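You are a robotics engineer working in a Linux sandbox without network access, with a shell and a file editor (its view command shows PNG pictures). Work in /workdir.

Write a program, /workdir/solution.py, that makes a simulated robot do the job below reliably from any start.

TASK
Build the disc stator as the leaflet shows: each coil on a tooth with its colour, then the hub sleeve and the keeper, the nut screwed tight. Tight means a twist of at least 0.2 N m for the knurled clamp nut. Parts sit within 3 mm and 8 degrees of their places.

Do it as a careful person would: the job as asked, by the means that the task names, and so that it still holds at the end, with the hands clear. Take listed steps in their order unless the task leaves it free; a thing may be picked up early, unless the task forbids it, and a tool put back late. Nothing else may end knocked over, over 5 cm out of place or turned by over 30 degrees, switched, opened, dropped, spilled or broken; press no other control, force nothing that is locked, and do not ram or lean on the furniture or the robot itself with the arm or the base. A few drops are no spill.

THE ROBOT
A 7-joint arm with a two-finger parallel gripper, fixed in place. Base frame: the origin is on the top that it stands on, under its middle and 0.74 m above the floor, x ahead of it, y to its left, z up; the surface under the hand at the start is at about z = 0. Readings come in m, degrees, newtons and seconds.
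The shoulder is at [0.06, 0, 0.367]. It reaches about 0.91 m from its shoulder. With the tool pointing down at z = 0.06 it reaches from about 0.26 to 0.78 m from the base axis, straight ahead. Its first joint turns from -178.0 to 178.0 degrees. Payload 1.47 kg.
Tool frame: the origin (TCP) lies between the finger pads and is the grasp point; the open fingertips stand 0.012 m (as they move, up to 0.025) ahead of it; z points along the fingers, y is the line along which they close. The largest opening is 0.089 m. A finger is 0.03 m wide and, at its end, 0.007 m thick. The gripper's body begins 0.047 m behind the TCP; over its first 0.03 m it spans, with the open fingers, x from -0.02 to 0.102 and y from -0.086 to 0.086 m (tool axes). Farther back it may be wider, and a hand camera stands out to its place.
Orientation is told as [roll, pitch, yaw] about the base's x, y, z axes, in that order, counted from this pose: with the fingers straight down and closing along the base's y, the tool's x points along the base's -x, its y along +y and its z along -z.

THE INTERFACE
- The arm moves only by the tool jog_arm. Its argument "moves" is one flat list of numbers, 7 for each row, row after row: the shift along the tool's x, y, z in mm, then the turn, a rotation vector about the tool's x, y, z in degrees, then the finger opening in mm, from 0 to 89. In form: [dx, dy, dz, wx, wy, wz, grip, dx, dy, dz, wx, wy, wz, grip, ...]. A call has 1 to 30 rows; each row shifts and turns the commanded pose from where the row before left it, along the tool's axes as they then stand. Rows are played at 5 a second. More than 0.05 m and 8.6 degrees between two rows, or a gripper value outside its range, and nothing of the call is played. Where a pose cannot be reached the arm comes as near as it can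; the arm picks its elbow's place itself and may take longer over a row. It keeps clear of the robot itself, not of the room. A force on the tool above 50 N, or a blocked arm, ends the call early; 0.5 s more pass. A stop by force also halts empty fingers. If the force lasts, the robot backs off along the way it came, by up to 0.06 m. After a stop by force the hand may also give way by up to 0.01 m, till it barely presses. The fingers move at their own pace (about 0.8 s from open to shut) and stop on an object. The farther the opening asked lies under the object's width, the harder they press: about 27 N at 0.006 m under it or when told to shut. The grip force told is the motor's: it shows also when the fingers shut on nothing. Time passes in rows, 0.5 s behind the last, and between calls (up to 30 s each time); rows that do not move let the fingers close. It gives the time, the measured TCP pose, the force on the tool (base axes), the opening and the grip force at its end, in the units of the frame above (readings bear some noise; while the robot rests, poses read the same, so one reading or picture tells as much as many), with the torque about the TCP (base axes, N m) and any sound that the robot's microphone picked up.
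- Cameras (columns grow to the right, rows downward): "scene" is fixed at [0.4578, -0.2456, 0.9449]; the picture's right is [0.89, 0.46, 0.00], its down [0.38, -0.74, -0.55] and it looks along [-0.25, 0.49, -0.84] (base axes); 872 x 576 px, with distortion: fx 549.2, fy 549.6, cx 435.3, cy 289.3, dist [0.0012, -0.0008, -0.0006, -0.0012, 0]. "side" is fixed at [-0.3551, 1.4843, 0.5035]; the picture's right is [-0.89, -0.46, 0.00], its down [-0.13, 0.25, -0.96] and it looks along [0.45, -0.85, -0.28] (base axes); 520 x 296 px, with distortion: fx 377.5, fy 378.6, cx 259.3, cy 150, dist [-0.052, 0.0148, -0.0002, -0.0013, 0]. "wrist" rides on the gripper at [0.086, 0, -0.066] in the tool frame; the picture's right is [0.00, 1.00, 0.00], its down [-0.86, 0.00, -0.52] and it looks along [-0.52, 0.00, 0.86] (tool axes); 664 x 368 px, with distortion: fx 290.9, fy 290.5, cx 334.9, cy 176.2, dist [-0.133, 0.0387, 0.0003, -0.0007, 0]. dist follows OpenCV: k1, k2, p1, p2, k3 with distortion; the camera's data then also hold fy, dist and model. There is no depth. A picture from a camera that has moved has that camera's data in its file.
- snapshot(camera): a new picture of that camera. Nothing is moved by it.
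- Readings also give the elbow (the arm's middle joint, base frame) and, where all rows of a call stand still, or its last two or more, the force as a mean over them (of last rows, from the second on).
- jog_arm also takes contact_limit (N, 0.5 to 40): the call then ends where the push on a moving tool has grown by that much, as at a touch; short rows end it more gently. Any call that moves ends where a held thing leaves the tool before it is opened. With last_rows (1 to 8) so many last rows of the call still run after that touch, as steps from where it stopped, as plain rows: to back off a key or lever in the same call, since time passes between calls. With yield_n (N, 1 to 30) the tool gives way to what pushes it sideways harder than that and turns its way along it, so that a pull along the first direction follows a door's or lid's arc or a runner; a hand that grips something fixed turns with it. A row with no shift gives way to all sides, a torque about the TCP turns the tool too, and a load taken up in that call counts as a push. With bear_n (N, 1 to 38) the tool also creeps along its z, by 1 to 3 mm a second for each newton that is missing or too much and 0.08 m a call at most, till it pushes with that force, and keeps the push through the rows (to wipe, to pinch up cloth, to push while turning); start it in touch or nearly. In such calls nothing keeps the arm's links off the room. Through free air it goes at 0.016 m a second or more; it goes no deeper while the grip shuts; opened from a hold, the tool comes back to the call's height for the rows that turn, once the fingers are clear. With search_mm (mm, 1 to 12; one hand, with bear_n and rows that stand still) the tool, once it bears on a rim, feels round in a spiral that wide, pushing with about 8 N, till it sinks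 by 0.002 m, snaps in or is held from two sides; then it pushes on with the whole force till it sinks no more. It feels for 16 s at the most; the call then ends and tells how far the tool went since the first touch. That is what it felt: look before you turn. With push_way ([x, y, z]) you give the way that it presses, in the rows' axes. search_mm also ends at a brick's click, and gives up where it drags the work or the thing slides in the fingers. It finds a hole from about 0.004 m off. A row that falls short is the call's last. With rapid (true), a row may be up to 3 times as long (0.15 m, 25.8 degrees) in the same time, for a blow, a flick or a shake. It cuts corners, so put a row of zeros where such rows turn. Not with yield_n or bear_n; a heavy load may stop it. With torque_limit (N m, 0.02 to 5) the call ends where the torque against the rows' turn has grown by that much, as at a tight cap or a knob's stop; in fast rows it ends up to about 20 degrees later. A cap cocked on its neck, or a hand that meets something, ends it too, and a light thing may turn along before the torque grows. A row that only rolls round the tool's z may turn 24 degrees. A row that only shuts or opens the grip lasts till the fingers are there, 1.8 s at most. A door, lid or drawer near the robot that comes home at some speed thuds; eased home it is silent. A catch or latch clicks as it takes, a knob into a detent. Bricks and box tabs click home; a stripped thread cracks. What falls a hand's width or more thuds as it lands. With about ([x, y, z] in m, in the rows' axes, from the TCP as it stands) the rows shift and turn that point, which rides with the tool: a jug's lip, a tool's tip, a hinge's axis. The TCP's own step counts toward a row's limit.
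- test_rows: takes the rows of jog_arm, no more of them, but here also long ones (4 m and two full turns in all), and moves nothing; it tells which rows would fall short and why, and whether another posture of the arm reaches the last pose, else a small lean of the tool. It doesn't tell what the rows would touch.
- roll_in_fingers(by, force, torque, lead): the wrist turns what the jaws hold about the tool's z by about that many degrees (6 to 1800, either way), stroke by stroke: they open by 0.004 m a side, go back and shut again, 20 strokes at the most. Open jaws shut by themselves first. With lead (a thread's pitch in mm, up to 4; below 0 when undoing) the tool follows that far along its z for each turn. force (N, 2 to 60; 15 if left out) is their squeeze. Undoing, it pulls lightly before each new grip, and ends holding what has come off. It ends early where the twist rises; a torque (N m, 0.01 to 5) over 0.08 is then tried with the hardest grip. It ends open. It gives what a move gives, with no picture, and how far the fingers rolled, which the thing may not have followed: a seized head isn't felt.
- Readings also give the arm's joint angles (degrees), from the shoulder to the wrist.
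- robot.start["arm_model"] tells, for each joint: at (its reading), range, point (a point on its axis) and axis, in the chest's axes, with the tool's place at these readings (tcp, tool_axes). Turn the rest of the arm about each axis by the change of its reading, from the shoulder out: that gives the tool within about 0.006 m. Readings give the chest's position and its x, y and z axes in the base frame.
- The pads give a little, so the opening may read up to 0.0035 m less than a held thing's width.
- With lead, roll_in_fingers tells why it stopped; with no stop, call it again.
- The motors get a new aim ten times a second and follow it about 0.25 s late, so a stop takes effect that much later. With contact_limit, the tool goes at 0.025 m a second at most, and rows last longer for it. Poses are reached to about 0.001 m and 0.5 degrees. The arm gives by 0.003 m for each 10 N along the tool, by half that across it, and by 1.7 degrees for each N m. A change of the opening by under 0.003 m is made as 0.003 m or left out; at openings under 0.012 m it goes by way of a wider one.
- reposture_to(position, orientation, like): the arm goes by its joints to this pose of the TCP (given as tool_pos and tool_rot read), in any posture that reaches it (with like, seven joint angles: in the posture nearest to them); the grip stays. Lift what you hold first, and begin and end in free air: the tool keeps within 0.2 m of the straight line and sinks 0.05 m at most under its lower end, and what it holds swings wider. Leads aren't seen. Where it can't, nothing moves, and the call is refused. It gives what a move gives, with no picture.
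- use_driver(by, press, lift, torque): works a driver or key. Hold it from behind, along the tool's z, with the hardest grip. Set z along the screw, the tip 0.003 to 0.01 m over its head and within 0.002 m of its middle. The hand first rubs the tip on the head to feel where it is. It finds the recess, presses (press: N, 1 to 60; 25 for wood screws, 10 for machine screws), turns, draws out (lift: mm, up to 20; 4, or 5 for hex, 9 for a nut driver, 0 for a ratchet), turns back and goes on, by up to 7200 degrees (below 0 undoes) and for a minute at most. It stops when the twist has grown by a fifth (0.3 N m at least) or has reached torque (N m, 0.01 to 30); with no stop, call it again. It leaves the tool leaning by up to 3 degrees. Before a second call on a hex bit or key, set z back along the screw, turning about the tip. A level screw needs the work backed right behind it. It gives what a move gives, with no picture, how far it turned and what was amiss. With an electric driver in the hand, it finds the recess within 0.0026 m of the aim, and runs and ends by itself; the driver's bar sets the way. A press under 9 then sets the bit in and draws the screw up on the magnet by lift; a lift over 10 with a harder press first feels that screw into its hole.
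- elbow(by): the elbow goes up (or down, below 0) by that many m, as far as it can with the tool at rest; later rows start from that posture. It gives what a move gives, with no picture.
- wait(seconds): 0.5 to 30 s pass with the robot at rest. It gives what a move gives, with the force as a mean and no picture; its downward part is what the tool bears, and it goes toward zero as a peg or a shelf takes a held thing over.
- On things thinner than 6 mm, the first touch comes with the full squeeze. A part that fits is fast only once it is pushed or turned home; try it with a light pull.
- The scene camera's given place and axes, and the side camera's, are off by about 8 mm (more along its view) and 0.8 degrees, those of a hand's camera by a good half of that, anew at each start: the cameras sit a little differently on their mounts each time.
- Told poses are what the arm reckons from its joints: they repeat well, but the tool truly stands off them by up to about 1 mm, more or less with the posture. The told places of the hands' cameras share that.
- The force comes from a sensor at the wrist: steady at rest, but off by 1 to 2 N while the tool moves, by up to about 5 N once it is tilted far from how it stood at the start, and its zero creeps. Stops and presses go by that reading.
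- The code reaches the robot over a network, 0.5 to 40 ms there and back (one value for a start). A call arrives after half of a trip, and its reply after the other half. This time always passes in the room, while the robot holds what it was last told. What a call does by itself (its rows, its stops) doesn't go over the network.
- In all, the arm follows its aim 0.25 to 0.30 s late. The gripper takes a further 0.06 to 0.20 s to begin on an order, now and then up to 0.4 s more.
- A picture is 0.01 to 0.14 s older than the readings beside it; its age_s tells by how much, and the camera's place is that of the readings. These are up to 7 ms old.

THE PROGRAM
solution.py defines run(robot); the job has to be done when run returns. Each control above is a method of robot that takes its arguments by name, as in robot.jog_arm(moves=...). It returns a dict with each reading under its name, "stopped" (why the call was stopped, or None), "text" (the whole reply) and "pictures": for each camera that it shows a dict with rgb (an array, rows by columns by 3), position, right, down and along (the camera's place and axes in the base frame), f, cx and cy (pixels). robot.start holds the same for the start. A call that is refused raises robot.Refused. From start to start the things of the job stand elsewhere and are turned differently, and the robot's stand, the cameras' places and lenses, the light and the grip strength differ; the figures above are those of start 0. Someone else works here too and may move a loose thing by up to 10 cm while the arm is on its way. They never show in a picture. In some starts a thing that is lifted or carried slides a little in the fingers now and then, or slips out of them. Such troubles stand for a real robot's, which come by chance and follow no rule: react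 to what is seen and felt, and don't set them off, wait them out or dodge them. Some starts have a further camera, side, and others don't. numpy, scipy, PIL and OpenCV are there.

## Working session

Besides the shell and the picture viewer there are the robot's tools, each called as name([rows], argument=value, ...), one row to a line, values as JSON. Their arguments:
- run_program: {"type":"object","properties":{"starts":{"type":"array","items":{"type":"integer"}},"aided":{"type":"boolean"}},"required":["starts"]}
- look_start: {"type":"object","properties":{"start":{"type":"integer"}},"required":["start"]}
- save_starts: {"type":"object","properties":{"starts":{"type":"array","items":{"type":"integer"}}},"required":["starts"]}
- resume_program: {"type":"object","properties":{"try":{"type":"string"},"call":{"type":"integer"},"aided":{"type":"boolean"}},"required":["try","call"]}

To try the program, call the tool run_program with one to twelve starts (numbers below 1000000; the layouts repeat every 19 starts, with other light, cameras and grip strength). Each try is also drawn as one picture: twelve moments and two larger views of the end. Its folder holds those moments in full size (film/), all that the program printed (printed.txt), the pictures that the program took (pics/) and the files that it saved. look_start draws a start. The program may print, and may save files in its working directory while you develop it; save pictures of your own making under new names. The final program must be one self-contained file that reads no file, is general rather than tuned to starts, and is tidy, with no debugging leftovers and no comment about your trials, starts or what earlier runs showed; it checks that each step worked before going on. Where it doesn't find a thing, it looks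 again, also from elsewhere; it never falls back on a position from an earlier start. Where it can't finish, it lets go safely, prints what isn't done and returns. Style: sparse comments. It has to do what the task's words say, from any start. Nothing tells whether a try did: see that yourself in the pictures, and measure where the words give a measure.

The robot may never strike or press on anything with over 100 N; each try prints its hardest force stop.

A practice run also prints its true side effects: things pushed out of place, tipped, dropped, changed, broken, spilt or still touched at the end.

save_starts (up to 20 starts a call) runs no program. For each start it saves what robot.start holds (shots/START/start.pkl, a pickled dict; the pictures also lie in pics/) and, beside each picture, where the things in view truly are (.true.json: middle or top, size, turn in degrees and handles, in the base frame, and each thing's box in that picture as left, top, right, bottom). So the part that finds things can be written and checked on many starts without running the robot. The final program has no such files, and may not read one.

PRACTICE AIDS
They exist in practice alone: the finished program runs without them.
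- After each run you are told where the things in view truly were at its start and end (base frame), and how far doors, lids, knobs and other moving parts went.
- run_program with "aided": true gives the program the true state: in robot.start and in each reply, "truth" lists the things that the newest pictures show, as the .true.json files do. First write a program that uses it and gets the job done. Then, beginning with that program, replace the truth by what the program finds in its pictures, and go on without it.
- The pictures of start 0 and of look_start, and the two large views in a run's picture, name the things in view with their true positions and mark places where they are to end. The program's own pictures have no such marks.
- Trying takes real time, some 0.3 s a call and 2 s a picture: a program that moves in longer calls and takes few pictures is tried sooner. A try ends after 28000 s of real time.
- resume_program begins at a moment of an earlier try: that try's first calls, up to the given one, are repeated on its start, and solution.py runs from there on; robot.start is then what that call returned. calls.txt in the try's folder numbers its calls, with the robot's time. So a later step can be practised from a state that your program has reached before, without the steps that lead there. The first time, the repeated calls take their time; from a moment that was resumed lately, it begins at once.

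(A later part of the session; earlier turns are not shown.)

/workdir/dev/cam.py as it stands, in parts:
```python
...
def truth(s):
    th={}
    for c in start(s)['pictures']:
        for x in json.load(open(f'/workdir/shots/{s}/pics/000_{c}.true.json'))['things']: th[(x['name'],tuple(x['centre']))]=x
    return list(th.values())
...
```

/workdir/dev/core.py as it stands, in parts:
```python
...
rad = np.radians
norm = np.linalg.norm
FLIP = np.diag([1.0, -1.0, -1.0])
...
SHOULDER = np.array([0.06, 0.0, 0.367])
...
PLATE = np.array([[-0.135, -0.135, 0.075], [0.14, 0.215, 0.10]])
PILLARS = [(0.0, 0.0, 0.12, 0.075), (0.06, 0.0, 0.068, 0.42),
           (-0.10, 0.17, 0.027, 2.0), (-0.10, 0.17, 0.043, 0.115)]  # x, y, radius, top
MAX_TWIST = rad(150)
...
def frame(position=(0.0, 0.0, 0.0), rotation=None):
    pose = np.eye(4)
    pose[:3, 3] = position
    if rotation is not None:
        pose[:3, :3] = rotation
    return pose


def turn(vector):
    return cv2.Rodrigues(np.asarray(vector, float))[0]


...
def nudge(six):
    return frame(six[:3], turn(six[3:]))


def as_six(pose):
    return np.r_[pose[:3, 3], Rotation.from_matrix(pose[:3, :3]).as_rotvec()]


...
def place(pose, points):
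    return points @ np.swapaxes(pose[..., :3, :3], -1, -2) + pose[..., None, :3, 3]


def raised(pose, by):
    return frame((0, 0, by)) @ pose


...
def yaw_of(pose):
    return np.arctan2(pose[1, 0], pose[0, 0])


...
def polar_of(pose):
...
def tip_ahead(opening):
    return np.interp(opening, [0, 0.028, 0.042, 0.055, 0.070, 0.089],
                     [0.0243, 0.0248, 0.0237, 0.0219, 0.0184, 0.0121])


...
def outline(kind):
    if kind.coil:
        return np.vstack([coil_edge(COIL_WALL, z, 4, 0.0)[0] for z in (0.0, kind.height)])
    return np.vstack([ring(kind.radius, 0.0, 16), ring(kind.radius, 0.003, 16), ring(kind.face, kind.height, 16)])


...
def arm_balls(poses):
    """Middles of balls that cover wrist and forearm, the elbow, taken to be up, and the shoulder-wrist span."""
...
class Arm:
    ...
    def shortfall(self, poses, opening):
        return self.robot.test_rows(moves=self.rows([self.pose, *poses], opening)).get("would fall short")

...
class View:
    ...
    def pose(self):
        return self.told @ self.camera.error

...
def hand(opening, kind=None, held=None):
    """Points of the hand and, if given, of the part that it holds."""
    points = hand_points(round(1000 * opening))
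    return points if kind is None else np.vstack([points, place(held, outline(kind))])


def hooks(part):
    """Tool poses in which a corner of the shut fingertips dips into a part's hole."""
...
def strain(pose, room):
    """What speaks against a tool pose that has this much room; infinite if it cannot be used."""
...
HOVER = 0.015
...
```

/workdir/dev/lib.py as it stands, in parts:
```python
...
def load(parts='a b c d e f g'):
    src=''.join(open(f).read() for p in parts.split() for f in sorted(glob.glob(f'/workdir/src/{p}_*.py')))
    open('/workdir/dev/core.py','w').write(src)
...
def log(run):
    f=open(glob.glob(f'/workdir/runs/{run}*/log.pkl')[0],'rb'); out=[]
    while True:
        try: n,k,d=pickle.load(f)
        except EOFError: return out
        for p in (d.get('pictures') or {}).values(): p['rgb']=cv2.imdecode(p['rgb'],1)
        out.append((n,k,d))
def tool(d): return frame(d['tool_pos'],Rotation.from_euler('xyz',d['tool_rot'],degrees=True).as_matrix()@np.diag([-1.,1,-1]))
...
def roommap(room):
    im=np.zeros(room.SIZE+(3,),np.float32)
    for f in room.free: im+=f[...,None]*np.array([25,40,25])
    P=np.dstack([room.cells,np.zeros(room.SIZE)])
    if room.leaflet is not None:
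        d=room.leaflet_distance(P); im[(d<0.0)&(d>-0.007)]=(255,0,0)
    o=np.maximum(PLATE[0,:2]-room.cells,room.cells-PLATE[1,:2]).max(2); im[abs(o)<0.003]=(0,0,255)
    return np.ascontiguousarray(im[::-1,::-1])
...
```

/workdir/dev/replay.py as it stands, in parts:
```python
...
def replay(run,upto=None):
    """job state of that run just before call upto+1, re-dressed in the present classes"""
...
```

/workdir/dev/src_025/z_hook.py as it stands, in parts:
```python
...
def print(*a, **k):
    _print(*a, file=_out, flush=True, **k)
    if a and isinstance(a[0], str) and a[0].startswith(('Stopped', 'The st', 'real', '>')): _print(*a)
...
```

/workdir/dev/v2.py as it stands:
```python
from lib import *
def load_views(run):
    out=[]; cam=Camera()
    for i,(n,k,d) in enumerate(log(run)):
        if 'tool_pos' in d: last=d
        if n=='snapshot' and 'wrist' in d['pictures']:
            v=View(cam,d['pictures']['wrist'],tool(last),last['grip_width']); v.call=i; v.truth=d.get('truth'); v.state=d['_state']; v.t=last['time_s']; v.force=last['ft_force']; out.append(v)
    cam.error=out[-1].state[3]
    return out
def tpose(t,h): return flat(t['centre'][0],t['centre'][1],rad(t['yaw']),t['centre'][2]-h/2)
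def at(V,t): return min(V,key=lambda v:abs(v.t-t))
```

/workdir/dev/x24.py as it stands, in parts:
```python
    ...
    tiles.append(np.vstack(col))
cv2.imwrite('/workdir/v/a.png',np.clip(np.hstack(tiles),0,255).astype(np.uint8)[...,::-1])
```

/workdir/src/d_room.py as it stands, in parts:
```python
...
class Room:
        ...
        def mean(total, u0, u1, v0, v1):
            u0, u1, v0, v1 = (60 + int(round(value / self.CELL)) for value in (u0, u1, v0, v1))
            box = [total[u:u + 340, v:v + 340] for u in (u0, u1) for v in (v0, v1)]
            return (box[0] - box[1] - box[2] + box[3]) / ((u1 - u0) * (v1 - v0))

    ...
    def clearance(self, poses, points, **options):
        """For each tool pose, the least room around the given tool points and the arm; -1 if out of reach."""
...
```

```bash
cd /workdir/dev; cat > x30.py <<'E'
from replay import *
ims=[]
for run in ('026_start1016','026_start166'):
    job=replay(run)
    print(run,len(job.views), None if job.room.leaflet is None else np.round(as_six(job.room.leaflet),3), np.round(job.room.disc[:2,3],3))
    im=roommap(job.room)
    ims.append(cv2.resize(im,(800,720),interpolation=cv2.INTER_NEAREST))
    pickle.dump((job.room,job.arm.pose),open('/tmp/%s.pkl'%run,'wb'))
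cv2.imwrite('/workdir/v/a.png',np.hstack(ims)[...,::-1])
E
time python3 x30.py; grep -n "drag\|yellow" /workdir/runs/025_start147/dev.txt | cut -c1-200; diff <(sed -n '/def shift/,/def measure_held/p' src_025/f_job.py) <(sed -n '/def shift/,/def measure_held/p' ../src/f_job.py); diff src_025/e_grasp.py ../src/e_grasp.py
```

```text
trouble there is no room to fit a red part
026_start1016 9 [ 0.684 -0.425  0.    -0.    -0.    -2.967] [ 0.28  -0.405]
trouble there is no room to take the yellow part
026_start166 33 [0.419 0.035 0.    0.    0.    1.536] [ 0.445 -0.26 ]
25: pick yellow [ 0.6   -0.144] 0/0.0 w 0.0421 J7 38.2 t 150.3
29: pick yellow [ 0.178 -0.173] 0/0.7 w 0.0464 J7 -2.1 t 167.8
33:> drag [0.16  0.065 0.042] [ 0.04  -0.069  0.   ] [33. -8. 37.] -0.4 -0.0018 [-0.2, -0.5, 0.2]
34:  TROUBLE the yellow part offers no grip 198.9
35:  search yellow [0.2  0.   0.02] 0
36: pick yellow [0.189 0.012] 48/3.1 w 0.0425 J7 -175.9 t 210.4
37:  held q 0.46/0.85[ 0.3  4.9 -0.  -0.2 -0.5 11.7] pick yellow [ 0.38  -0.058] 0/0.0 w 0.0421 J7 67.6 t 230.2
2c2
<         """Moves a part that offers no grip with the shut fingertips."""
---
>         """Draws a part that offers no grip into the open, with the shut fingertips in its hole."""
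12,21c12,21
<         for starts, shifts in strokes(part):
<             costs = strains(starts) + 2 * starts[:, 2, 2]
<             starts, costs = starts[np.argsort(costs)[:30]], np.sort(costs)[:30]
<             for shift in shifts:
<                 way = np.vstack([body + share * shift for share in (0.25, 0.5, 0.75, 1.0)])
<                 blocked = room.distance(way, "fine", part).min() < 0.002 or not room.table[room.index(way)].any()
<                 after = flat(*(part.pose[:3, 3] + shift)[:2], yaw_of(part.pose))
<                 grip = 20 if blocked else min(self.pick_strain(part, grasp, after)[0] for grasp in grasps(kind)[::3])
<                 total = costs + min(grip, 10 + 10 * blocked) + strains(frame(shift) @ starts)
<                 options += [(cost, start, shift) for cost, start in zip(total, starts) if np.isfinite(cost)]
---
>         starts = hooks(part)
>         costs = strains(starts) + 2 * starts[:, 2, 2]
>         starts, costs = starts[np.argsort(costs)[:30]], np.sort(costs)[:30]
>         for shift in ring(0.08):
>             way = np.vstack([body + share * shift for share in (0.25, 0.5, 0.75, 1.0)])
>             blocked = room.distance(way, "fine", part).min() < 0.002 or not room.table[room.index(way)].any()
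>             after = flat(*(part.pose[:3, 3] + shift)[:2], yaw_of(part.pose))
>             grip = 20 if blocked else min(self.pick_strain(part, grasp, after)[0] for grasp in grasps(kind)[::3])
>             total = costs + min(grip, 10 + 10 * blocked) + strains(frame(shift) @ starts)
>             options += [(cost, start, shift) for cost, start in zip(total, starts) if np.isfinite(cost)]
15,19d14
<     @property
<     def crosswise(self):
<         """Whether the hand is square to the part's axis, so that it cannot stand the part up."""
<         return tilt_of(self.pose) > rad(80)
< 
43c38,39
<     """Further ways to take a part where there is little room: from any side, off centre, high up or crosswise."""
---
>     """Further ways to take a part that is hemmed in or has fallen: from any side, off centre, high up or crosswise."""
>     pitches = np.outer([20, 35, 48, 90] + [125, 130] * (kind is NUT), (1, -1))
50,51c46
<         for pitch, aside, high in product(rad([0, 20, -20, 35, -35, 48, -48, 90, -90]),
<                                           (0, 0.006, -0.006, 0.011, -0.011), (False, True)):
---
>         for pitch, aside, high in product(rad([0, *pitches.flat]), (0, 0.006, -0.006, 0.011, -0.011), (False, True)):
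55,57c50,51
<             grasp = Grasp(pose, width, 1.3 + 60 * (width - kind.width) + abs(pitch) + 50 * abs(aside) + 0.4 * high)
<             if place(pose, hand(width))[:, 2].min() > 0.004 or grasp.crosswise and kind is not KEEPER and not high:
<                 result.append(grasp)
---
>             if place(pose, hand(width))[:, 2].min() > 0.004 or abs(pitch) > rad(80) and kind is not KEEPER and not high:
>                 result.append(Grasp(pose, width, 1.3 + 60 * (width - kind.width) + abs(pitch) + 50 * abs(aside) + 0.4 * high))
60a55,66
> @lru_cache(maxsize=None)
> def resting(kind, grasp):
>     """The most upright pose in which a grasp can let a part go on the table; from 50 degrees it tips onto its foot."""
>     for tilt in rad([0, 35, -35, 42, -42, 49, -49, 90, -90, 100, -100, 180]):
>         rest = frame(rotation=turn(tilt * grasp.pose[:3, 1]))
>         tool = rest @ grasp.pose
>         foot, tips = place(rest, outline(kind))[:, 2].min(), place(tool, hand(grasp.width))[:, 2].min() - 0.0025
>         if tool[2, 2] < -0.55 and tips > foot - 0.005:
>             return raised(rest, -min(foot, tips))
>     return None
> 
> 
67,68c73,76
< def tips_at(point, rotations):
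<     """Tool poses with the lowest corner or edge of the shut fingertips at this point."""
---
> def hooks(part):
>     """Tool poses in which a corner of the shut fingertips dips into a part's hole."""
>     body = place(part.pose, outline(part.kind))
>     hole = np.r_[body.mean(0)[:2], body[:, 2].max() - 0.007]
71,73c79,82
<     for rotation in rotations:
<         turned = corners @ rotation.T
<         poses.append(frame(point - turned[turned[:, 2] < turned[:, 2].min() + 1e-4].mean(0), rotation))
---
>     for heading, lean, roll in product(rad(np.arange(0, 360, 15)), rad([22, 30, 38, 48]), rad(np.arange(0, 360, 15))):
>         if abs(np.sin(2 * roll)) > 0.1:
>             rotation = turn((0, 0, heading)) @ turn((0, lean, 0)) @ turn((0, 0, roll)) @ FLIP
>             poses.append(frame(hole - min(corners @ rotation.T, key=lambda corner: corner[2]), rotation))
77,96d85
< def strokes(part):
<     """Ways to shift a part with the shut fingertips, as (tool poses to start from, shifts to choose from).
< 
<     A coil on its side is pushed over; anything else is drawn along by its hole."""
<     body = place(part.pose, outline(part.kind))
<     top = np.r_[body.mean(0)[:2], body[:, 2].max() - 0.007]
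<     if part.kind.coil and tilt_of(part.pose) > rad(60):
<         axis = part.pose[:3, 2] * (1, 1, 0) / norm(part.pose[:2, 2])
<         for way in (axis, -axis):
<             facing = turn((0, 0, np.arctan2(way[1], way[0])))
<             rotations = [facing @ turn((0, lean, 0)) @ turn((0, 0, side)) @ FLIP
<                          for lean in rad([0, -15, -30, -45]) for side in rad([90, -90])]
<             yield tips_at(top - 0.027 * way, rotations), [0.052 * way]
<     else:
<         rotations = [turn((0, 0, heading)) @ turn((0, lean, 0)) @ turn((0, 0, roll)) @ FLIP
<                      for heading in rad(np.arange(0, 360, 15)) for lean in rad([22, 30, 38, 48])
<                      for roll in rad(np.arange(0, 360, 15)) if abs(np.sin(2 * roll)) > 0.1]
<         yield tips_at(top, rotations), ring(0.08)
< 
< 
109c98
<     span = arm_balls(pose[None])[1][0]
---
>     span = arm_balls(pose[None])[2][0][ WARN:0@98.175] global loadsave.cpp:1063 imwrite_ Unsupported depth image for selected encoder is fallbacked to CV_8U.

real	1m38.521s
user	1m41.675s
sys	0m3.905s
```

View /workdir/v/a.png

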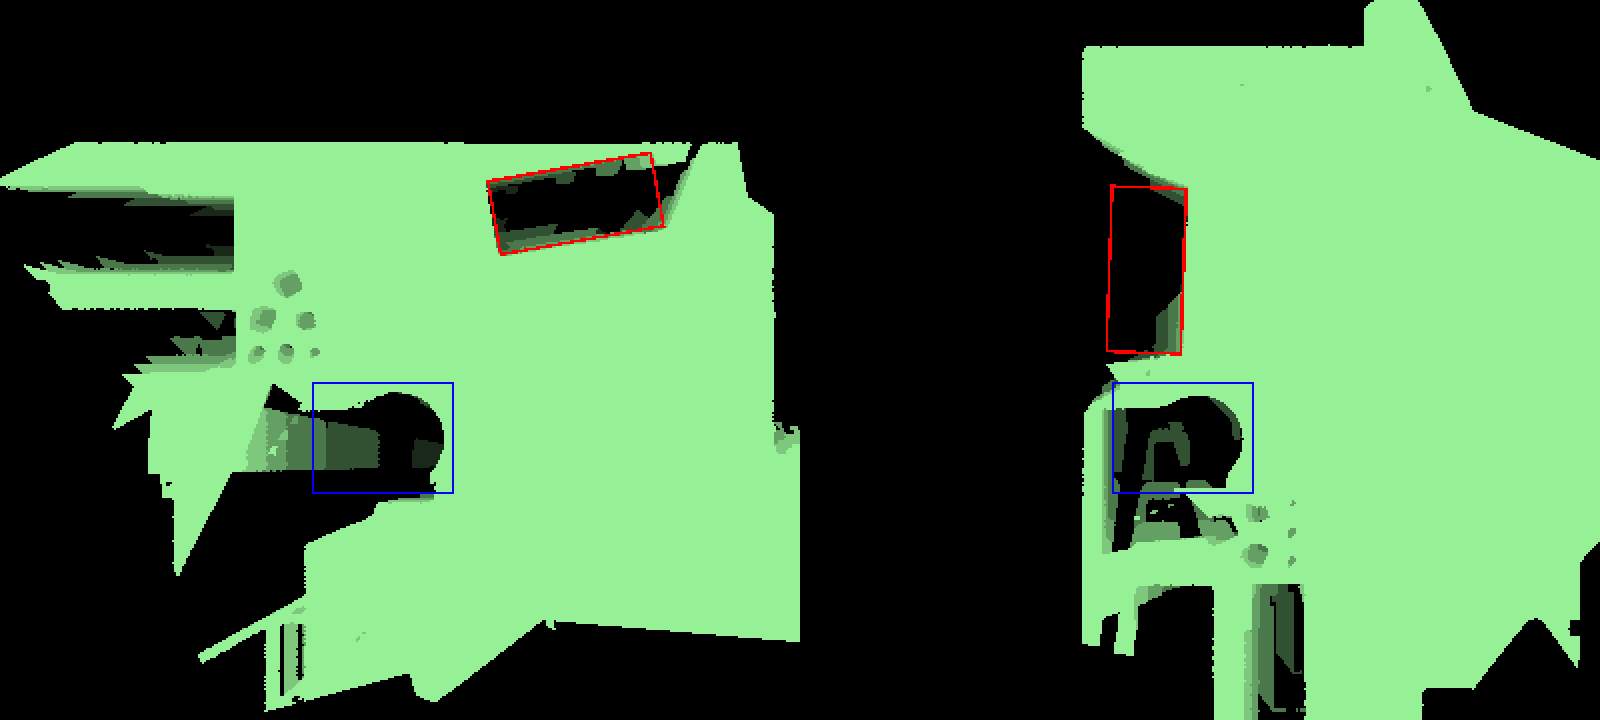

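```bash
cd /workdir/dev; cat cam.py | head -30; cat > x31.py <<'E'
from lib import *
for s in range(19):
    T=truth(s) if callable(truth) else None
    try:
        L=[t for t in T if 'leaflet' in t['name']]
    except Exception as e:
        print(e); break
    print(s,[(t['name'],t.get('centre'),t.get('turn'),t.get('size')) for t in L])
E
python3 x31.py; cat x8.py; sed -n 28,40p /workdir/runs/025_start147/dev.txt | cut -c1-250
```

```text
import pickle, json, numpy as np, cv2
class Cam:
    def __init__(s,p):
        s.rgb=p.get('rgb'); s.c=np.array(p['position'],float); s.R=np.array([p['right'],p['down'],p['along']],float)
        s.K=np.array([[p['f'],0,p['cx']],[0,p.get('fy',p['f']),p['cy']],[0,0,1]]); s.dist=np.array(p.get('dist',np.zeros(5)),float)
    def px(s,P):
        q=(np.asarray(P,float)-s.c)@s.R.T; z=np.maximum(q[...,2],1e-3); x=q[...,0]/z; y=q[...,1]/z
        k1,k2,p1,p2,k3=s.dist; r=x*x+y*y; g=1+r*(k1+r*(k2+r*k3))
        return np.stack([s.K[0,0]*(x*g+2*p1*x*y+p2*(r+2*x*x))+s.K[0,2], s.K[1,1]*(y*g+p1*(r+2*y*y)+2*p2*x*y)+s.K[1,2]],-1)
    def ray(s,uv):
        uv=np.asarray(uv,float); n=cv2.undistortPointsIter(uv.reshape(-1,1,2),s.K,s.dist,None,None,(3,30,1e-9)).reshape(uv.shape)
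        return np.concatenate([n,np.ones(n.shape[:-1]+(1,))],-1)@s.R
    def on(s,uv,z):
        r=s.ray(uv); return s.c+r*((z-s.c[2])/r[...,2:])
    def top(s,x0,x1,y0,y1,z,res):
        X,Y=np.meshgrid(np.arange(x0,x1,res),np.arange(y1,y0,-res)); uv=s.px(np.stack([X,Y,np.full_like(X,z)],-1)).astype(np.float32)
        return cv2.remap(s.rgb,uv[...,0],uv[...,1],cv2.INTER_CUBIC)
def start(s): return pickle.load(open(f'/workdir/shots/{s}/start.pkl','rb'))
def truth(s):
    th={}
    for c in start(s)['pictures']:
        for x in json.load(open(f'/workdir/shots/{s}/pics/000_{c}.true.json'))['things']: th[(x['name'],tuple(x['centre']))]=x
    return list(th.values())
def show(im,name='a',gain=1.3): cv2.imwrite(f'/workdir/v/{name}.png',np.clip(im[...,::-1]*gain,0,255).astype(np.uint8))
def grid(ims,n):
    ims=list(ims)
    while len(ims)%n: ims.append(np.zeros_like(ims[0]))
    return np.vstack([np.hstack(ims[i:i+n]) for i in range(0,len(ims),n)])
0 []
1 [('leaflet', [0.358, 0.599, 0.133], None, [0.42, 0.193, 0.265])]
2 [('leaflet', [0.279, 0.584, 0.133], None, [0.42, 0.193, 0.265])]
3 []
4 [('leaflet', [0.582, 0.271, 0.133], None, [0.42, 0.193, 0.265])]
5 []
6 []
7 []
8 [('leaflet', [0.604, -0.303, 0.133], None, [0.42, 0.193, 0.265])]
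9 [('leaflet', [0.583, -0.437, 0.133], None, [0.42, 0.193, 0.265])]
10 [('leaflet', [0.609, -0.097, 0.133], None, [0.42, 0.193, 0.265])]
11 [('leaflet', [0.11, 0.574, 0.133], None, [0.42, 0.193, 0.265])]
12 [('leaflet', [0.681, 0.145, 0.133], None, [0.42, 0.193, 0.265])]
13 [('leaflet', [0.239, 0.6, 0.133], None, [0.42, 0.193, 0.265])]
14 []
15 [('leaflet', [0.268, 0.536, 0.133], None, [0.42, 0.193, 0.265])]
16 []
17 [('leaflet', [0.596, 0.219, 0.133], None, [0.42, 0.193, 0.265])]
18 []
from v2 import *
run,a,b=sys.argv[1],int(sys.argv[2]),int(sys.argv[3])
for i,(n,k,d) in enumerate(log(run)):
    if a<=i<=b and 'tool_pos' in d and (n!='jog_arm' or len(k['moves'])>21):
        p=polar_of(tool(d)); print(i,n[:4],len(k.get('moves',[]))//7,'t %.0f b %.0f r %.2f z %.2f tw %.0f ln %.0f %.0f'%(d['time_s'],np.degrees(p[0]),p[1],p[2],*np.degrees(p[3:])),np.round(d['joint angles']).astype(int).tolist(),np.round(d['elbow'],2).tolist(),'held' if d.get('_state',[0])[0] else '')
  seated q 0.88 [-0.4  0.5  0.6 -0.4 -0.1  0.2]
 pick yellow [ 0.178 -0.173] 0/0.7 w 0.0464 J7 -2.1 t 167.8
  held q 0.79[ 0.8 -0.3  0.2  0.2  0.1  0.2] disc q 1.00 [-0.8 -0.1  0.3  0. ]
  in h 16.6 [ 0. -0.] [-1.0, -0.2, 1.3] False
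  seated q 0.68 [ 0.6  0.2  0.9  0.2 -0.3 -0.5]
> drag [0.16  0.065 0.042] [ 0.04  -0.069  0.   ] [33. -8. 37.] -0.4 -0.0018 [-0.2, -0.5, 0.2]
  TROUBLE the yellow part offers no grip 198.9
  search yellow [0.2  0.   0.02] 0
 pick yellow [0.189 0.012] 48/3.1 w 0.0425 J7 -175.9 t 210.4
  held q 0.46/0.85[ 0.3  4.9 -0.  -0.2 -0.5 11.7] pick yellow [ 0.38  -0.058] 0/0.0 w 0.0421 J7 67.6 t 230.2
  held q 0.74[-0.1 -0.5 -0.1  0.3  0.1  0.5] disc q 1.00 [ 0.6 -0.4  0.6 -0. ]
  in h 20.9 [-0.3  0.5] [-0.7, 0.1, -0.8] True
  felt h 0.2 [-0.4, 4.0, 6.6]  256.5
```

```bash
cd /workdir/dev; python3 - <<'E' 2>&1 | tail -42
from v2 import *
L=log('025_start147')
for i,(n,k,d) in enumerate(L):
    if 'tool_pos' in d and 183<d['time_s']<225 and (n!='jog_arm' or len(k['moves'])>14):
        P=tool(d); p=polar_of(P); el=arm_balls(P[None])[1][0]
        print(i,n[:4],'t %.0f b %.0f r %.2f z %.2f tw %.0f ln %.0f %.0f'%(d['time_s'],np.degrees(p[0]),p[1],p[2],*np.degrees(p[3:])),np.round(d['joint angles']).astype(int).tolist(),np.round(d['elbow'],2).tolist(),'model',np.round(el,2))
E
```

```text
145 jog_ t 186 b 35 r 0.16 z 0.25 tw -4 ln 0 -0 [22, -74, 13, 176, 13, 78, -16] [-0.19, -0.09, 0.5] model [-0.16 -0.15  0.5 ]
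148 jog_ t 191 b 5 r 0.15 z 0.15 tw 4 ln -25 29 [-4, -11, -15, 165, 16, 62, -30] [0.05, -0.01, 0.66] model [ 0.06 -0.    0.66]
149 jog_ t 193 b 33 r 0.12 z 0.06 tw 33 ln -8 37 [6, 11, -5, 171, 50, 37, -49] [0.17, 0.01, 0.64] model [ 0.18 -0.04  0.64]
150 jog_ t 194 b 33 r 0.12 z 0.04 tw 33 ln -8 37 [6, 18, -3, 169, 56, 34, -55] [0.2, 0.01, 0.63] model [ 0.21 -0.05  0.62]
151 jog_ t 198 b -2 r 0.14 z 0.04 tw -1 ln -28 26 [0, 20, -16, 161, 37, 40, -53] [0.21, -0.01, 0.62] model [ 0.19 -0.07  0.62]
154 jog_ t 200 b 0 r 0.17 z 0.14 tw -2 ln -20 -0 [10, -19, -11, 171, -5, 48, 2] [0.02, -0.02, 0.66] model [ 0.02 -0.    0.66]
157 jog_ t 207 b 5 r 0.13 z 0.06 tw -114 ln -20 44 [-43, 20, 12, 161, 27, 46, -175] [0.18, -0.09, 0.63] model [ 0.18 -0.1   0.62]
160 jog_ t 209 b 3 r 0.13 z 0.03 tw -115 ln -20 43 [-45, 28, 13, 159, 26, 40, -176] [0.2, -0.12, 0.6] model [ 0.21 -0.13  0.59]
165 jog_ t 213 b -11 r 0.20 z 0.06 tw -116 ln -21 43 [-54, 24, 15, 151, 27, 50, -169] [0.17, -0.13, 0.61] model [ 0.18 -0.13  0.61]
166 jog_ t 214 b -11 r 0.33 z 0.06 tw -116 ln -21 43 [-48, 35, 17, 128, 26, 58, -157] [0.21, -0.15, 0.58] model [ 0.23 -0.13  0.57]
169 jog_ t 217 b -12 r 0.33 z 0.03 tw -105 ln -13 46 [-52, 39, 17, 130, 33, 50, -158] [0.21, -0.17, 0.56] model [ 0.23 -0.15  0.56]
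173 jog_ t 224 b -12 r 0.33 z 0.11 tw -0 ln 0 0 [-14, 3, 1, 158, 0, 18, -1] [0.13, -0.02, 0.66] model [ 0.13 -0.01  0.66]
```

```bash
cd /workdir/dev; cat > x32.py <<'E'
from v2 import *
for run,t0,t1 in (('025_start147',183,195),('026_start166',183,260)):
  L=log(run); print(run)
  for i,(n,k,d) in enumerate(L):
    if 'tool_pos' in d: last=d
    if n=='test_rows' and t0<last['time_s']<t1:
        P=tool(last); ps=[]
        for r in np.reshape(k['moves'],(-1,7)):
            P=P@nudge(np.r_[r[:3]/1000,rad(r[3:6])]); ps.append(P)
        if k['moves'][-1]>1: continue
        s=''
        for P in ps[-2:]:
            p=polar_of(P); b=arm_balls(P[None]); 
            s+=' | b %.0f r %.2f z %.2f tw %.0f ln %.0f %.0f'%(np.degrees(p[0]),p[1],p[2],*np.degrees(p[3:]))+' ball r '+str(np.round(norm(b[0][0][:3,:2]-SHOULDER[:2],axis=1),3))+' span %.3f'%b[2][0]
        print(i,len(ps),s,(d.get('would fall short') or '')[:70])
E
python3 x32.py
```

```text
025_start147
147 5  | b 33 r 0.12 z 0.04 tw 33 ln -8 37 ball r [0.212 0.179 0.148] span 0.175 | b -2 r 0.14 z 0.04 tw -2 ln -28 26 ball r [0.272 0.241 0.21 ] span 0.228 
026_start166
155 5  | b 34 r 0.12 z 0.04 tw 34 ln -7 37 ball r [0.21  0.178 0.146] span 0.173 | b -1 r 0.14 z 0.04 tw -1 ln -28 26 ball r [0.27  0.239 0.208] span 0.226 row 4 (row 4: the arm would meet the robot's body; short by 0.016 m an
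159 5  | b 34 r 0.12 z 0.04 tw 34 ln -7 37 ball r [0.21  0.178 0.146] span 0.173 | b -1 r 0.14 z 0.04 tw -1 ln -28 26 ball r [0.27  0.239 0.208] span 0.226 row 3, 4 (row 3: the arm would meet the robot's body; short by 0.032 m
160 5  | b 31 r 0.11 z 0.04 tw 31 ln 1 48 ball r [0.213 0.184 0.156] span 0.197 | b -4 r 0.14 z 0.04 tw -4 ln -27 40 ball r [0.284 0.257 0.23 ] span 0.256 row 3, 4 (row 3: the arm would meet the robot's body; short by 0.016 m
164 5  | b 31 r 0.11 z 0.04 tw 31 ln 1 48 ball r [0.213 0.184 0.156] span 0.197 | b -4 r 0.14 z 0.04 tw -4 ln -27 40 ball r [0.284 0.257 0.23 ] span 0.256 row 3, 4 (row 3: the arm would meet the robot's body; short by 0.02 m 
165 6  | b 32 r 0.12 z 0.04 tw 47 ln 2 48 ball r [0.214 0.185 0.157] span 0.197 | b -3 r 0.14 z 0.04 tw 12 ln -26 40 ball r [0.285 0.257 0.23 ] span 0.256 row 4, 5 (row 4: the arm would meet the robot's body; short by 0.016 m
169 6  | b 32 r 0.12 z 0.04 tw 47 ln 2 48 ball r [0.214 0.185 0.157] span 0.197 | b -3 r 0.14 z 0.04 tw 12 ln -26 40 ball r [0.285 0.257 0.23 ] span 0.256 row 4, 5 (row 4: the arm would meet the robot's body; short by 0.016 m
170 6  | b 30 r 0.13 z 0.04 tw -15 ln 0 48 ball r [0.227 0.197 0.168] span 0.210 | b -0 r 0.16 z 0.04 tw -45 ln -24 41 ball r [0.295 0.267 0.239] span 0.267 row 4, 5, 6 (row 4: the arm would meet the robot's body; short by 0.04
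174 6  | b 30 r 0.13 z 0.04 tw -15 ln 0 48 ball r [0.227 0.197 0.168] span 0.210 | b -0 r 0.16 z 0.04 tw -45 ln -24 41 ball r [0.295 0.267 0.239] span 0.267 row 4, 5, 6 (row 4: the arm would meet the robot's body; short by 0.04
181 6  | b 31 r 0.13 z 0.04 tw -29 ln 1 48 ball r [0.224 0.194 0.165] span 0.206 | b -1 r 0.15 z 0.04 tw -61 ln -24 41 ball r [0.293 0.264 0.237] span 0.264 row 4, 5, 6 (row 4: the arm would meet the robot's body; short by 0.04
185 6  | b 31 r 0.13 z 0.04 tw -29 ln 1 48 ball r [0.224 0.194 0.165] span 0.206 | b -1 r 0.15 z 0.04 tw -61 ln -24 41 ball r [0.293 0.264 0.237] span 0.264 row 4, 5, 6 (row 4: the arm would meet the robot's body; short by 0.04
210 6  | b 29 r 0.12 z 0.04 tw 149 ln -27 26 ball r [0.25  0.22  0.189] span 0.209 | b -5 r 0.14 z 0.04 tw 115 ln -37 7 ball r [0.294 0.264 0.234] span 0.250 row 3, 4, 5, 6 (row 3: the arm would meet the robot's body; short by 0
214 6  | b 29 r 0.12 z 0.04 tw 149 ln -27 26 ball r [0.25  0.22  0.189] span 0.209 | b -5 r 0.14 z 0.04 tw 115 ln -37 7 ball r [0.294 0.264 0.234] span 0.250 row 4, 5, 6 (row 4: the arm would meet the robot's body; short by 0.03
```

```bash
cd /workdir/dev; cat > x33.py <<'E'
from v2 import *
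import re
def body(P,op):
    pts=place(P,hand(op)); outside=np.maximum(PLATE[0]-pts,pts-PLATE[1]); d=norm(np.maximum(outside,0),axis=1)+np.minimum(outside.max(1),0)
    ds=[np.maximum(np.hypot(pts[:,0]-x,pts[:,1]-y)-r,pts[:,2]-t).min() for x,y,r,t in PILLARS[:2]]
    return 'plate %.3f@%s base %.3f col %.3f'%(d.min(),np.round(hand(op)[d.argmin()],3).tolist(),*ds)
for run,t0,t1 in (('025_start147',183,212),('026_start166',183,260)):
  L=log(run); print(run)
  for i,(n,k,d) in enumerate(L):
    if 'tool_pos' in d: last=d
    if n=='test_rows' and t0<last['time_s']<t1:
        P=tool(last); ps=[]
        for r in np.reshape(k['moves'],(-1,7)):
            P=P@nudge(np.r_[r[:3]/1000,rad(r[3:6])]); ps.append(P)
        if k['moves'][-1]>60: continue
        s=(d.get('would fall short') or '')
        print(i,len(ps),np.round(last['joint angles']).tolist(),s[:330] if i in (155,159) else s[:20])
        for j in (-3,-2,-1): print('    ',len(ps)+j+1,body(ps[j],k['moves'][-1]/1000))
E
python3 x33.py
```

```text
025_start147
147 5 [22.0, -74.0, 13.0, 176.0, 13.0, 78.0, -16.0] 
     3 plate 0.009@[-0.016, -0.008, -0.006] base 0.031 col 0.018
     4 plate 0.015@[-0.017, -0.019, -0.017] base 0.031 col 0.018
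     5 plate 0.052@[-0.016, -0.015, -0.006] base 0.055 col 0.047
164 3 [-50.0, 20.0, 18.0, 161.0, 23.0, 45.0, -173.0] 
     1 plate 0.056@[0.008, -0.071, -0.054] base 0.096 col 0.094
     2 plate 0.183@[0.008, -0.071, -0.054] base 0.223 col 0.220
     3 plate 0.183@[0.008, -0.071, -0.054] base 0.223 col 0.220
026_start166
155 5 [20.0, -75.0, 18.0, 176.0, 17.0, 79.0, -19.0] row 4 (row 4: the arm would meet the robot's body; short by 0.016 m and 0.0 degrees; another posture of the arm reaches the last pose)
     3 plate 0.008@[-0.016, -0.008, -0.006] base 0.030 col 0.016
     4 plate 0.013@[-0.017, -0.019, -0.017] base 0.030 col 0.016
     5 plate 0.050@[-0.016, -0.015, -0.006] base 0.053 col 0.045
159 5 [-8.0, 0.0, 17.0, 110.0, 0.0, 70.0, -0.0] row 3, 4 (row 3: the arm would meet the robot's body; short by 0.032 m and 8.0 degrees; another posture of the arm reaches the last pose)
     3 plate 0.008@[-0.016, -0.008, -0.006] base 0.030 col 0.016
     4 plate 0.013@[-0.017, -0.019, -0.017] base 0.030 col 0.016
     5 plate 0.050@[-0.016, -0.015, -0.006] base 0.053 col 0.045
160 5 [-8.0, 0.0, 17.0, 110.0, 0.0, 70.0, -0.0] row 3, 4 (row 3: the
     3 plate 0.006@[-0.016, -0.015, -0.006] base 0.028 col 0.010
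     4 plate 0.004@[-0.055, 0.022, -0.086] base 0.027 col 0.010
     5 plate 0.035@[-0.055, 0.022, -0.086] base 0.053 col 0.045
164 5 [-9.0, 0.0, 16.0, 110.0, -0.0, 70.0, 0.0] row 3, 4 (row 3: the
     3 plate 0.006@[-0.016, -0.015, -0.006] base 0.028 col 0.010
     4 plate 0.004@[-0.055, 0.022, -0.086] base 0.027 col 0.010
     5 plate 0.035@[-0.055, 0.022, -0.086] base 0.053 col 0.045
165 6 [-9.0, 0.0, 16.0, 110.0, -0.0, 70.0, 0.0] row 4, 5 (row 4: the
     4 plate 0.003@[-0.021, 0.052, -0.056] base 0.021 col 0.009
     5 plate 0.006@[-0.032, 0.052, -0.09] base 0.021 col 0.009
     6 plate 0.040@[-0.055, 0.022, -0.086] base 0.055 col 0.047
169 6 [-9.0, 0.0, 16.0, 110.0, -0.0, 70.0, 0.0] row 4, 5 (row 4: the
     4 plate 0.003@[-0.021, 0.052, -0.056] base 0.021 col 0.009
     5 plate 0.006@[-0.032, 0.052, -0.09] base 0.021 col 0.009
     6 plate 0.040@[-0.055, 0.022, -0.086] base 0.055 col 0.047
170 6 [-9.0, 0.0, 16.0, 110.0, -0.0, 70.0, 0.0] row 4, 5, 6 (row 4: 
     4 plate 0.019@[-0.017, -0.019, -0.017] base 0.041 col 0.028
     5 plate 0.011@[-0.02, -0.052, -0.047] base 0.035 col 0.028
     6 plate 0.050@[-0.02, -0.052, -0.047] base 0.071 col 0.064
174 6 [-10.0, -0.0, 15.0, 110.0, -0.0, 70.0, 0.0] row 4, 5, 6 (row 4: 
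     4 plate 0.019@[-0.017, -0.019, -0.017] base 0.041 col 0.028
     5 plate 0.011@[-0.02, -0.052, -0.047] base 0.035 col 0.028
     6 plate 0.050@[-0.02, -0.052, -0.047] base 0.071 col 0.064
181 6 [18.0, -74.0, 17.0, 176.0, 17.0, 79.0, -15.0] row 4, 5, 6 (row 4: 
     4 plate 0.011@[-0.02, -0.039, -0.047] base 0.034 col 0.021
     5 plate 0.001@[-0.02, -0.052, -0.047] base 0.026 col 0.021
     6 plate 0.041@[-0.02, -0.052, -0.047] base 0.064 col 0.058
185 6 [-9.0, -0.0, 15.0, 110.0, 0.0, 70.0, -0.0] row 4, 5, 6 (row 4: 
     4 plate 0.011@[-0.02, -0.039, -0.047] base 0.034 col 0.021
     5 plate 0.001@[-0.02, -0.052, -0.047] base 0.026 col 0.021
     6 plate 0.041@[-0.02, -0.052, -0.047] base 0.064 col 0.058
210 6 [19.0, -75.0, 17.0, 176.0, 17.0, 78.0, -15.0] row 3, 4, 5, 6 (row 
     4 plate 0.010@[0.016, 0.015, -0.006] base 0.026 col 0.024
     5 plate 0.013@[0.02, 0.052, -0.047] base 0.026 col 0.024
     6 plate 0.048@[0.111, 0.014, -0.068] base 0.057 col 0.050
214 6 [-11.0, 0.0, 15.0, 110.0, 0.0, 70.0, -0.0] row 4, 5, 6 (row 4: 
     4 plate 0.010@[0.016, 0.015, -0.006] base 0.026 col 0.024
     5 plate 0.013@[0.02, 0.052, -0.047] base 0.026 col 0.024
     6 plate 0.048@[0.111, 0.014, -0.068] base 0.057 col 0.050
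```

```bash
cd /workdir/dev; cat ../src/y_probe.py; cat build.sh; cat > x34.py <<'E'
from replay import *
job=replay('026_start166',154)
part=[p for p in job.room.parts if p.kind.name=='yellow'][0]
print(part.pose[:3,3],np.degrees(yaw_of(part.pose)))
room=job.room
pickle.dump((room,part,job.arm.pose),open('/tmp/166.pkl','wb'))
starts=hooks(part)
free=np.minimum(*[room.clearance(raised(starts,by),hand(0.0),disc='fine',skip=part) for by in (0,HOVER)])
c=np.array([strain(p,f) for p,f in zip(starts,free)])
print(len(starts),np.isfinite(c).sum(),(free>-0.003).sum())
for i in np.argsort(c+2*starts[:,2,2])[:np.isfinite(c).sum()]:
    print(i,np.round(np.degrees(polar_of(starts[i])[3:])),'%.4f %.2f'%(free[i],c[i]+2*starts[i,2,2]))
E
python3 x34.py; sed -n 150,158p ../runs/026_start166/calls.txt | cut -c1-150
```

```text
def run(robot):
    arm = Arm(robot)
    def show(tag): print(">", tag, np.round(arm.pose[:3, 3], 3), np.round(np.degrees(polar_of(arm.pose)[3:])), np.round(arm.reply["joint angles"]).astype(int).tolist(), arm.reply["elbow"], (arm.reply["stopped"] or "")[:60], arm.reply["time_s"])
    print(">", [j["range"] for j in robot.start["arm_model"]["joints"]] if "joints" in robot.start["arm_model"] else robot.start["arm_model"])
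    arm.line(raised(arm.pose, max(0.0, 0.38 - arm.pose[2, 3])), step=0.04); show("up")
    for _ in range(2):
        arm.screw(0.0, -rad(arm.reply["joint angles"][6]), rad(15)); show("roll")
        arm.read(robot.elbow(by=0.3)); show("elbow")
#!/bin/bash
cd /workdir/src; cat [a-g]_*.py $1 z_hook.py > ../solution.py; python3 -m py_compile ../solution.py && wc -l ../solution.py
[ 1.61194964e-01  7.15535527e-02 -1.16725788e-08] 31.97246209497431
1920 5 30
1722 [34. -7. 37.] 0.0054 -0.60
1663 [31.  1. 48.] 0.0038 -0.30
1662 [47.  2. 48.] 0.0028 0.01
1565 [ 1. 11. 37.] 0.0016 1.69
1665 [-15.   0.  48.] 0.0011 1.90
150 184.8 s snapshot
151 186.3 s test_rows
152 189.8 s jog_arm
153 190.8 s jog_arm
154 190.8 s snapshot
155 193.3 s test_rows
156 193.3 s test_rows
157 196.2 s jog_arm
158 197.3 s reposture_to
```

```bash
cd /workdir/dev; cat > x35.py <<'E'
from v2 import *
room,part,here=pickle.load(open('/tmp/166.pkl','rb'))
corners = np.array([(x, y, tip_ahead(0.0)) for x in (-0.015, 0.015) for y in (-0.008, 0.008)])
rng=np.random.default_rng(0)
body = place(part.pose, outline(part.kind)); hole = np.r_[body.mean(0)[:2], body[:, 2].max() - 0.007]
poses=[];meta=[]
for _ in range(30000):
    heading,lean,roll=rad(rng.uniform(0,360)),rad(rng.uniform(15,58)),rad(rng.uniform(0,360))
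    rotation = turn((0, 0, heading)) @ turn((0, lean, 0)) @ turn((0, 0, roll)) @ FLIP
    off=np.r_[rng.uniform(-0.006,0.006,2),0]
    poses.append(frame(hole+off - min(corners @ rotation.T, key=lambda c: c[2]), rotation)); meta.append((heading,lean,roll,*off[:2]))
poses=np.array(poses); meta=np.array(meta)
free=np.concatenate([np.minimum(*[room.clearance(raised(p,by),hand(0.0),disc='fine',skip=part) for by in (0,HOVER)]) for p in np.split(poses,30)])
ok=np.array([f>0.001 and abs(polar_of(p)[3])<MAX_TWIST for p,f in zip(poses,free)])
print(ok.sum())
pickle.dump((poses[ok],meta[ok],free[ok]),open('/tmp/166c.pkl','wb'))
for p,m,f in sorted(zip(poses[ok],meta[ok],free[ok]),key=lambda t:-t[2])[:30]: print(np.round(np.degrees(polar_of(p)[3:])),np.round(np.degrees(m[:3])),np.round(m[3:]*1000),'%.4f'%f)
open('../src/y_probe.py','w').write('''

def run(robot):
    arm = Arm(robot); out = []
    for six in %s:
        p = nudge(np.array(six))
        out.append(arm.shortfall([p @ frame((0, 0, -0.1)), raised(p, 0.015), p], 0.0))
    import pickle; pickle.dump(out, open("out.pkl", "wb"))
''' % [np.round(as_six(p),5).tolist() for p in poses[ok][:400]])
E
python3 x35.py; ./build.sh y_probe.py
```

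```text
226
[40. -2. 57.] [302.  57.  48.] [4. 3.] 0.0118
[31. -7. 57.] [305.  57.  52.] [ 2. -2.] 0.0114
[19. -8. 48.] [307.  48.  62.] [ 4. -5.] 0.0112
[35. -6. 43.] [308.  44.  47.] [ 2. -6.] 0.0110
[42. -5. 56.] [305.  56.  42.] [-4. -3.] 0.0106
[39. -0. 50.] [301.  50.  50.] [2. 0.] 0.0103
[39. -8. 51.] [310.  52.  42.] [-2. -1.] 0.0100
[29. -2. 44.] [303.  44.  59.] [ 5. -2.] 0.0098
[139. -29.  31.] [339.  42. 268.] [-4. -5.] 0.0097
[44. -2. 52.] [306.  52.  44.] [-3.  5.] 0.0097
[146. -33.  45.] [329.  56. 268.] [-0. -4.] 0.0093
[50. -8. 52.] [306.  53.  32.] [ 3. -6.] 0.0092
[48. -5. 53.] [305.  53.  37.] [5. 1.] 0.0089
[148. -25.  30.] [337.  39. 263.] [ 2. -1.] 0.0088
[26. -5. 46.] [307.  47.  57.] [ 1. -1.] 0.0086
[145. -27.  25.] [343.  37. 258.] [ 5. -6.] 0.0082
[40. -7. 49.] [309.  50.  41.] [ 1. -0.] 0.0080
[146. -23.  28.] [337.  36. 263.] [ 2. -3.] 0.0078
[ -9. -10.  57.] [306.  57.  89.] [ 5. -1.] 0.0078
[33. -8. 46.] [312.  46.  47.] [-3. -2.] 0.0076
[-74.  -9.  56.] [309.  57. 154.] [ 3. -1.] 0.0074
[139. -39.  42.] [336.  57. 268.] [ 0. -5.] 0.0073
[-2.  0. 51.] [297.  51.  92.] [-1. -6.] 0.0073
[43. -8. 46.] [312.  46.  38.] [-5. -3.] 0.0073
[28.  1. 43.] [302.  43.  63.] [5. 5.] 0.0073
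[27. -3. 42.] [305.  42.  59.] [ 2. -3.] 0.0071
[ 57. -11.  57.] [310.  58.  22.] [-0. -4.] 0.0070
[ 2. -5. 46.] [303.  47.  82.] [ 6. -5.] 0.0070
[32. -4. 57.] [303.  57.  54.] [-1. -1.] 0.0069
[139. -40.  41.] [337.  57. 267.] [ 1. -5.] 0.0068
1948 ../solution.py
```

resume_program(try="026_start166", call=154, aided=true)

```text
start 166: the program ran to its end; ended at 191 s after 226 calls; force stops 0; side effects: none; picture: runs/027_start166/film.png
truly, at the start (base frame, m): toothed stator disc middle [0.446, -0.26, 0.029], turned 163.0 degrees; red coil middle [0.241, -0.281, 0.01], turned -166.0 degrees; yellow coil middle [0.6, -0.145, 0.01], turned -151.0 degrees; blue coil middle [0.484, -0.104, 0.01], turned 4.0 degrees; red coil middle [0.632, -0.336, 0.01], turned 68.0 degrees; yellow coil middle [0.178, -0.174, 0.01], turned -48.0 degrees; blue coil middle [0.704, -0.23, 0.01], turned -8.0 degrees; red coil middle [0.214, -0.037, 0.01], turned 123.0 degrees; yellow coil middle [0.162, 0.071, 0.01], turned 32.0 degrees; blue coil middle [0.685, -0.016, 0.01], turned 47.0 degrees; hub sleeve middle [0.85, -0.107, 0.01], turned -168.0 degrees; coil keeper middle [0.036, -0.183, 0.009], turned -134.0 degrees; knurled clamp nut middle [0.794, -0.228, 0.008], turned -169.0 degrees; leaflet middle [0.423, 0.127, 0.133], turned -2.0 degrees
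truly, at the end (base frame, m): toothed stator disc middle [0.446, -0.26, 0.029], turned 163.0 degrees; red coil middle [0.389, -0.274, 0.022], turned -167.0 degrees; yellow coil middle [0.412, -0.307, 0.022], turned -126.0 degrees; blue coil middle [0.484, -0.104, 0.01], turned 4.0 degrees; red coil middle [0.464, -0.204, 0.022], turned 73.0 degrees; yellow coil middle [0.505, -0.267, 0.022], turned -7.0 degrees; blue coil middle [0.704, -0.23, 0.01], turned -8.0 degrees; red coil middle [0.486, -0.303, 0.022], turned -47.0 degrees; yellow coil middle [0.162, 0.071, 0.01], turned 32.0 degrees; blue coil middle [0.685, -0.016, 0.01], turned 47.0 degrees; hub sleeve middle [0.85, -0.107, 0.01], turned -168.0 degrees; coil keeper middle [0.036, -0.183, 0.009], turned -134.0 degrees; knurled clamp nut middle [0.794, -0.228, 0.008], turned -169.0 degrees; leaflet middle [0.423, 0.127, 0.133], turned -2.0 degrees
real 81 s, cpu 0 s
```

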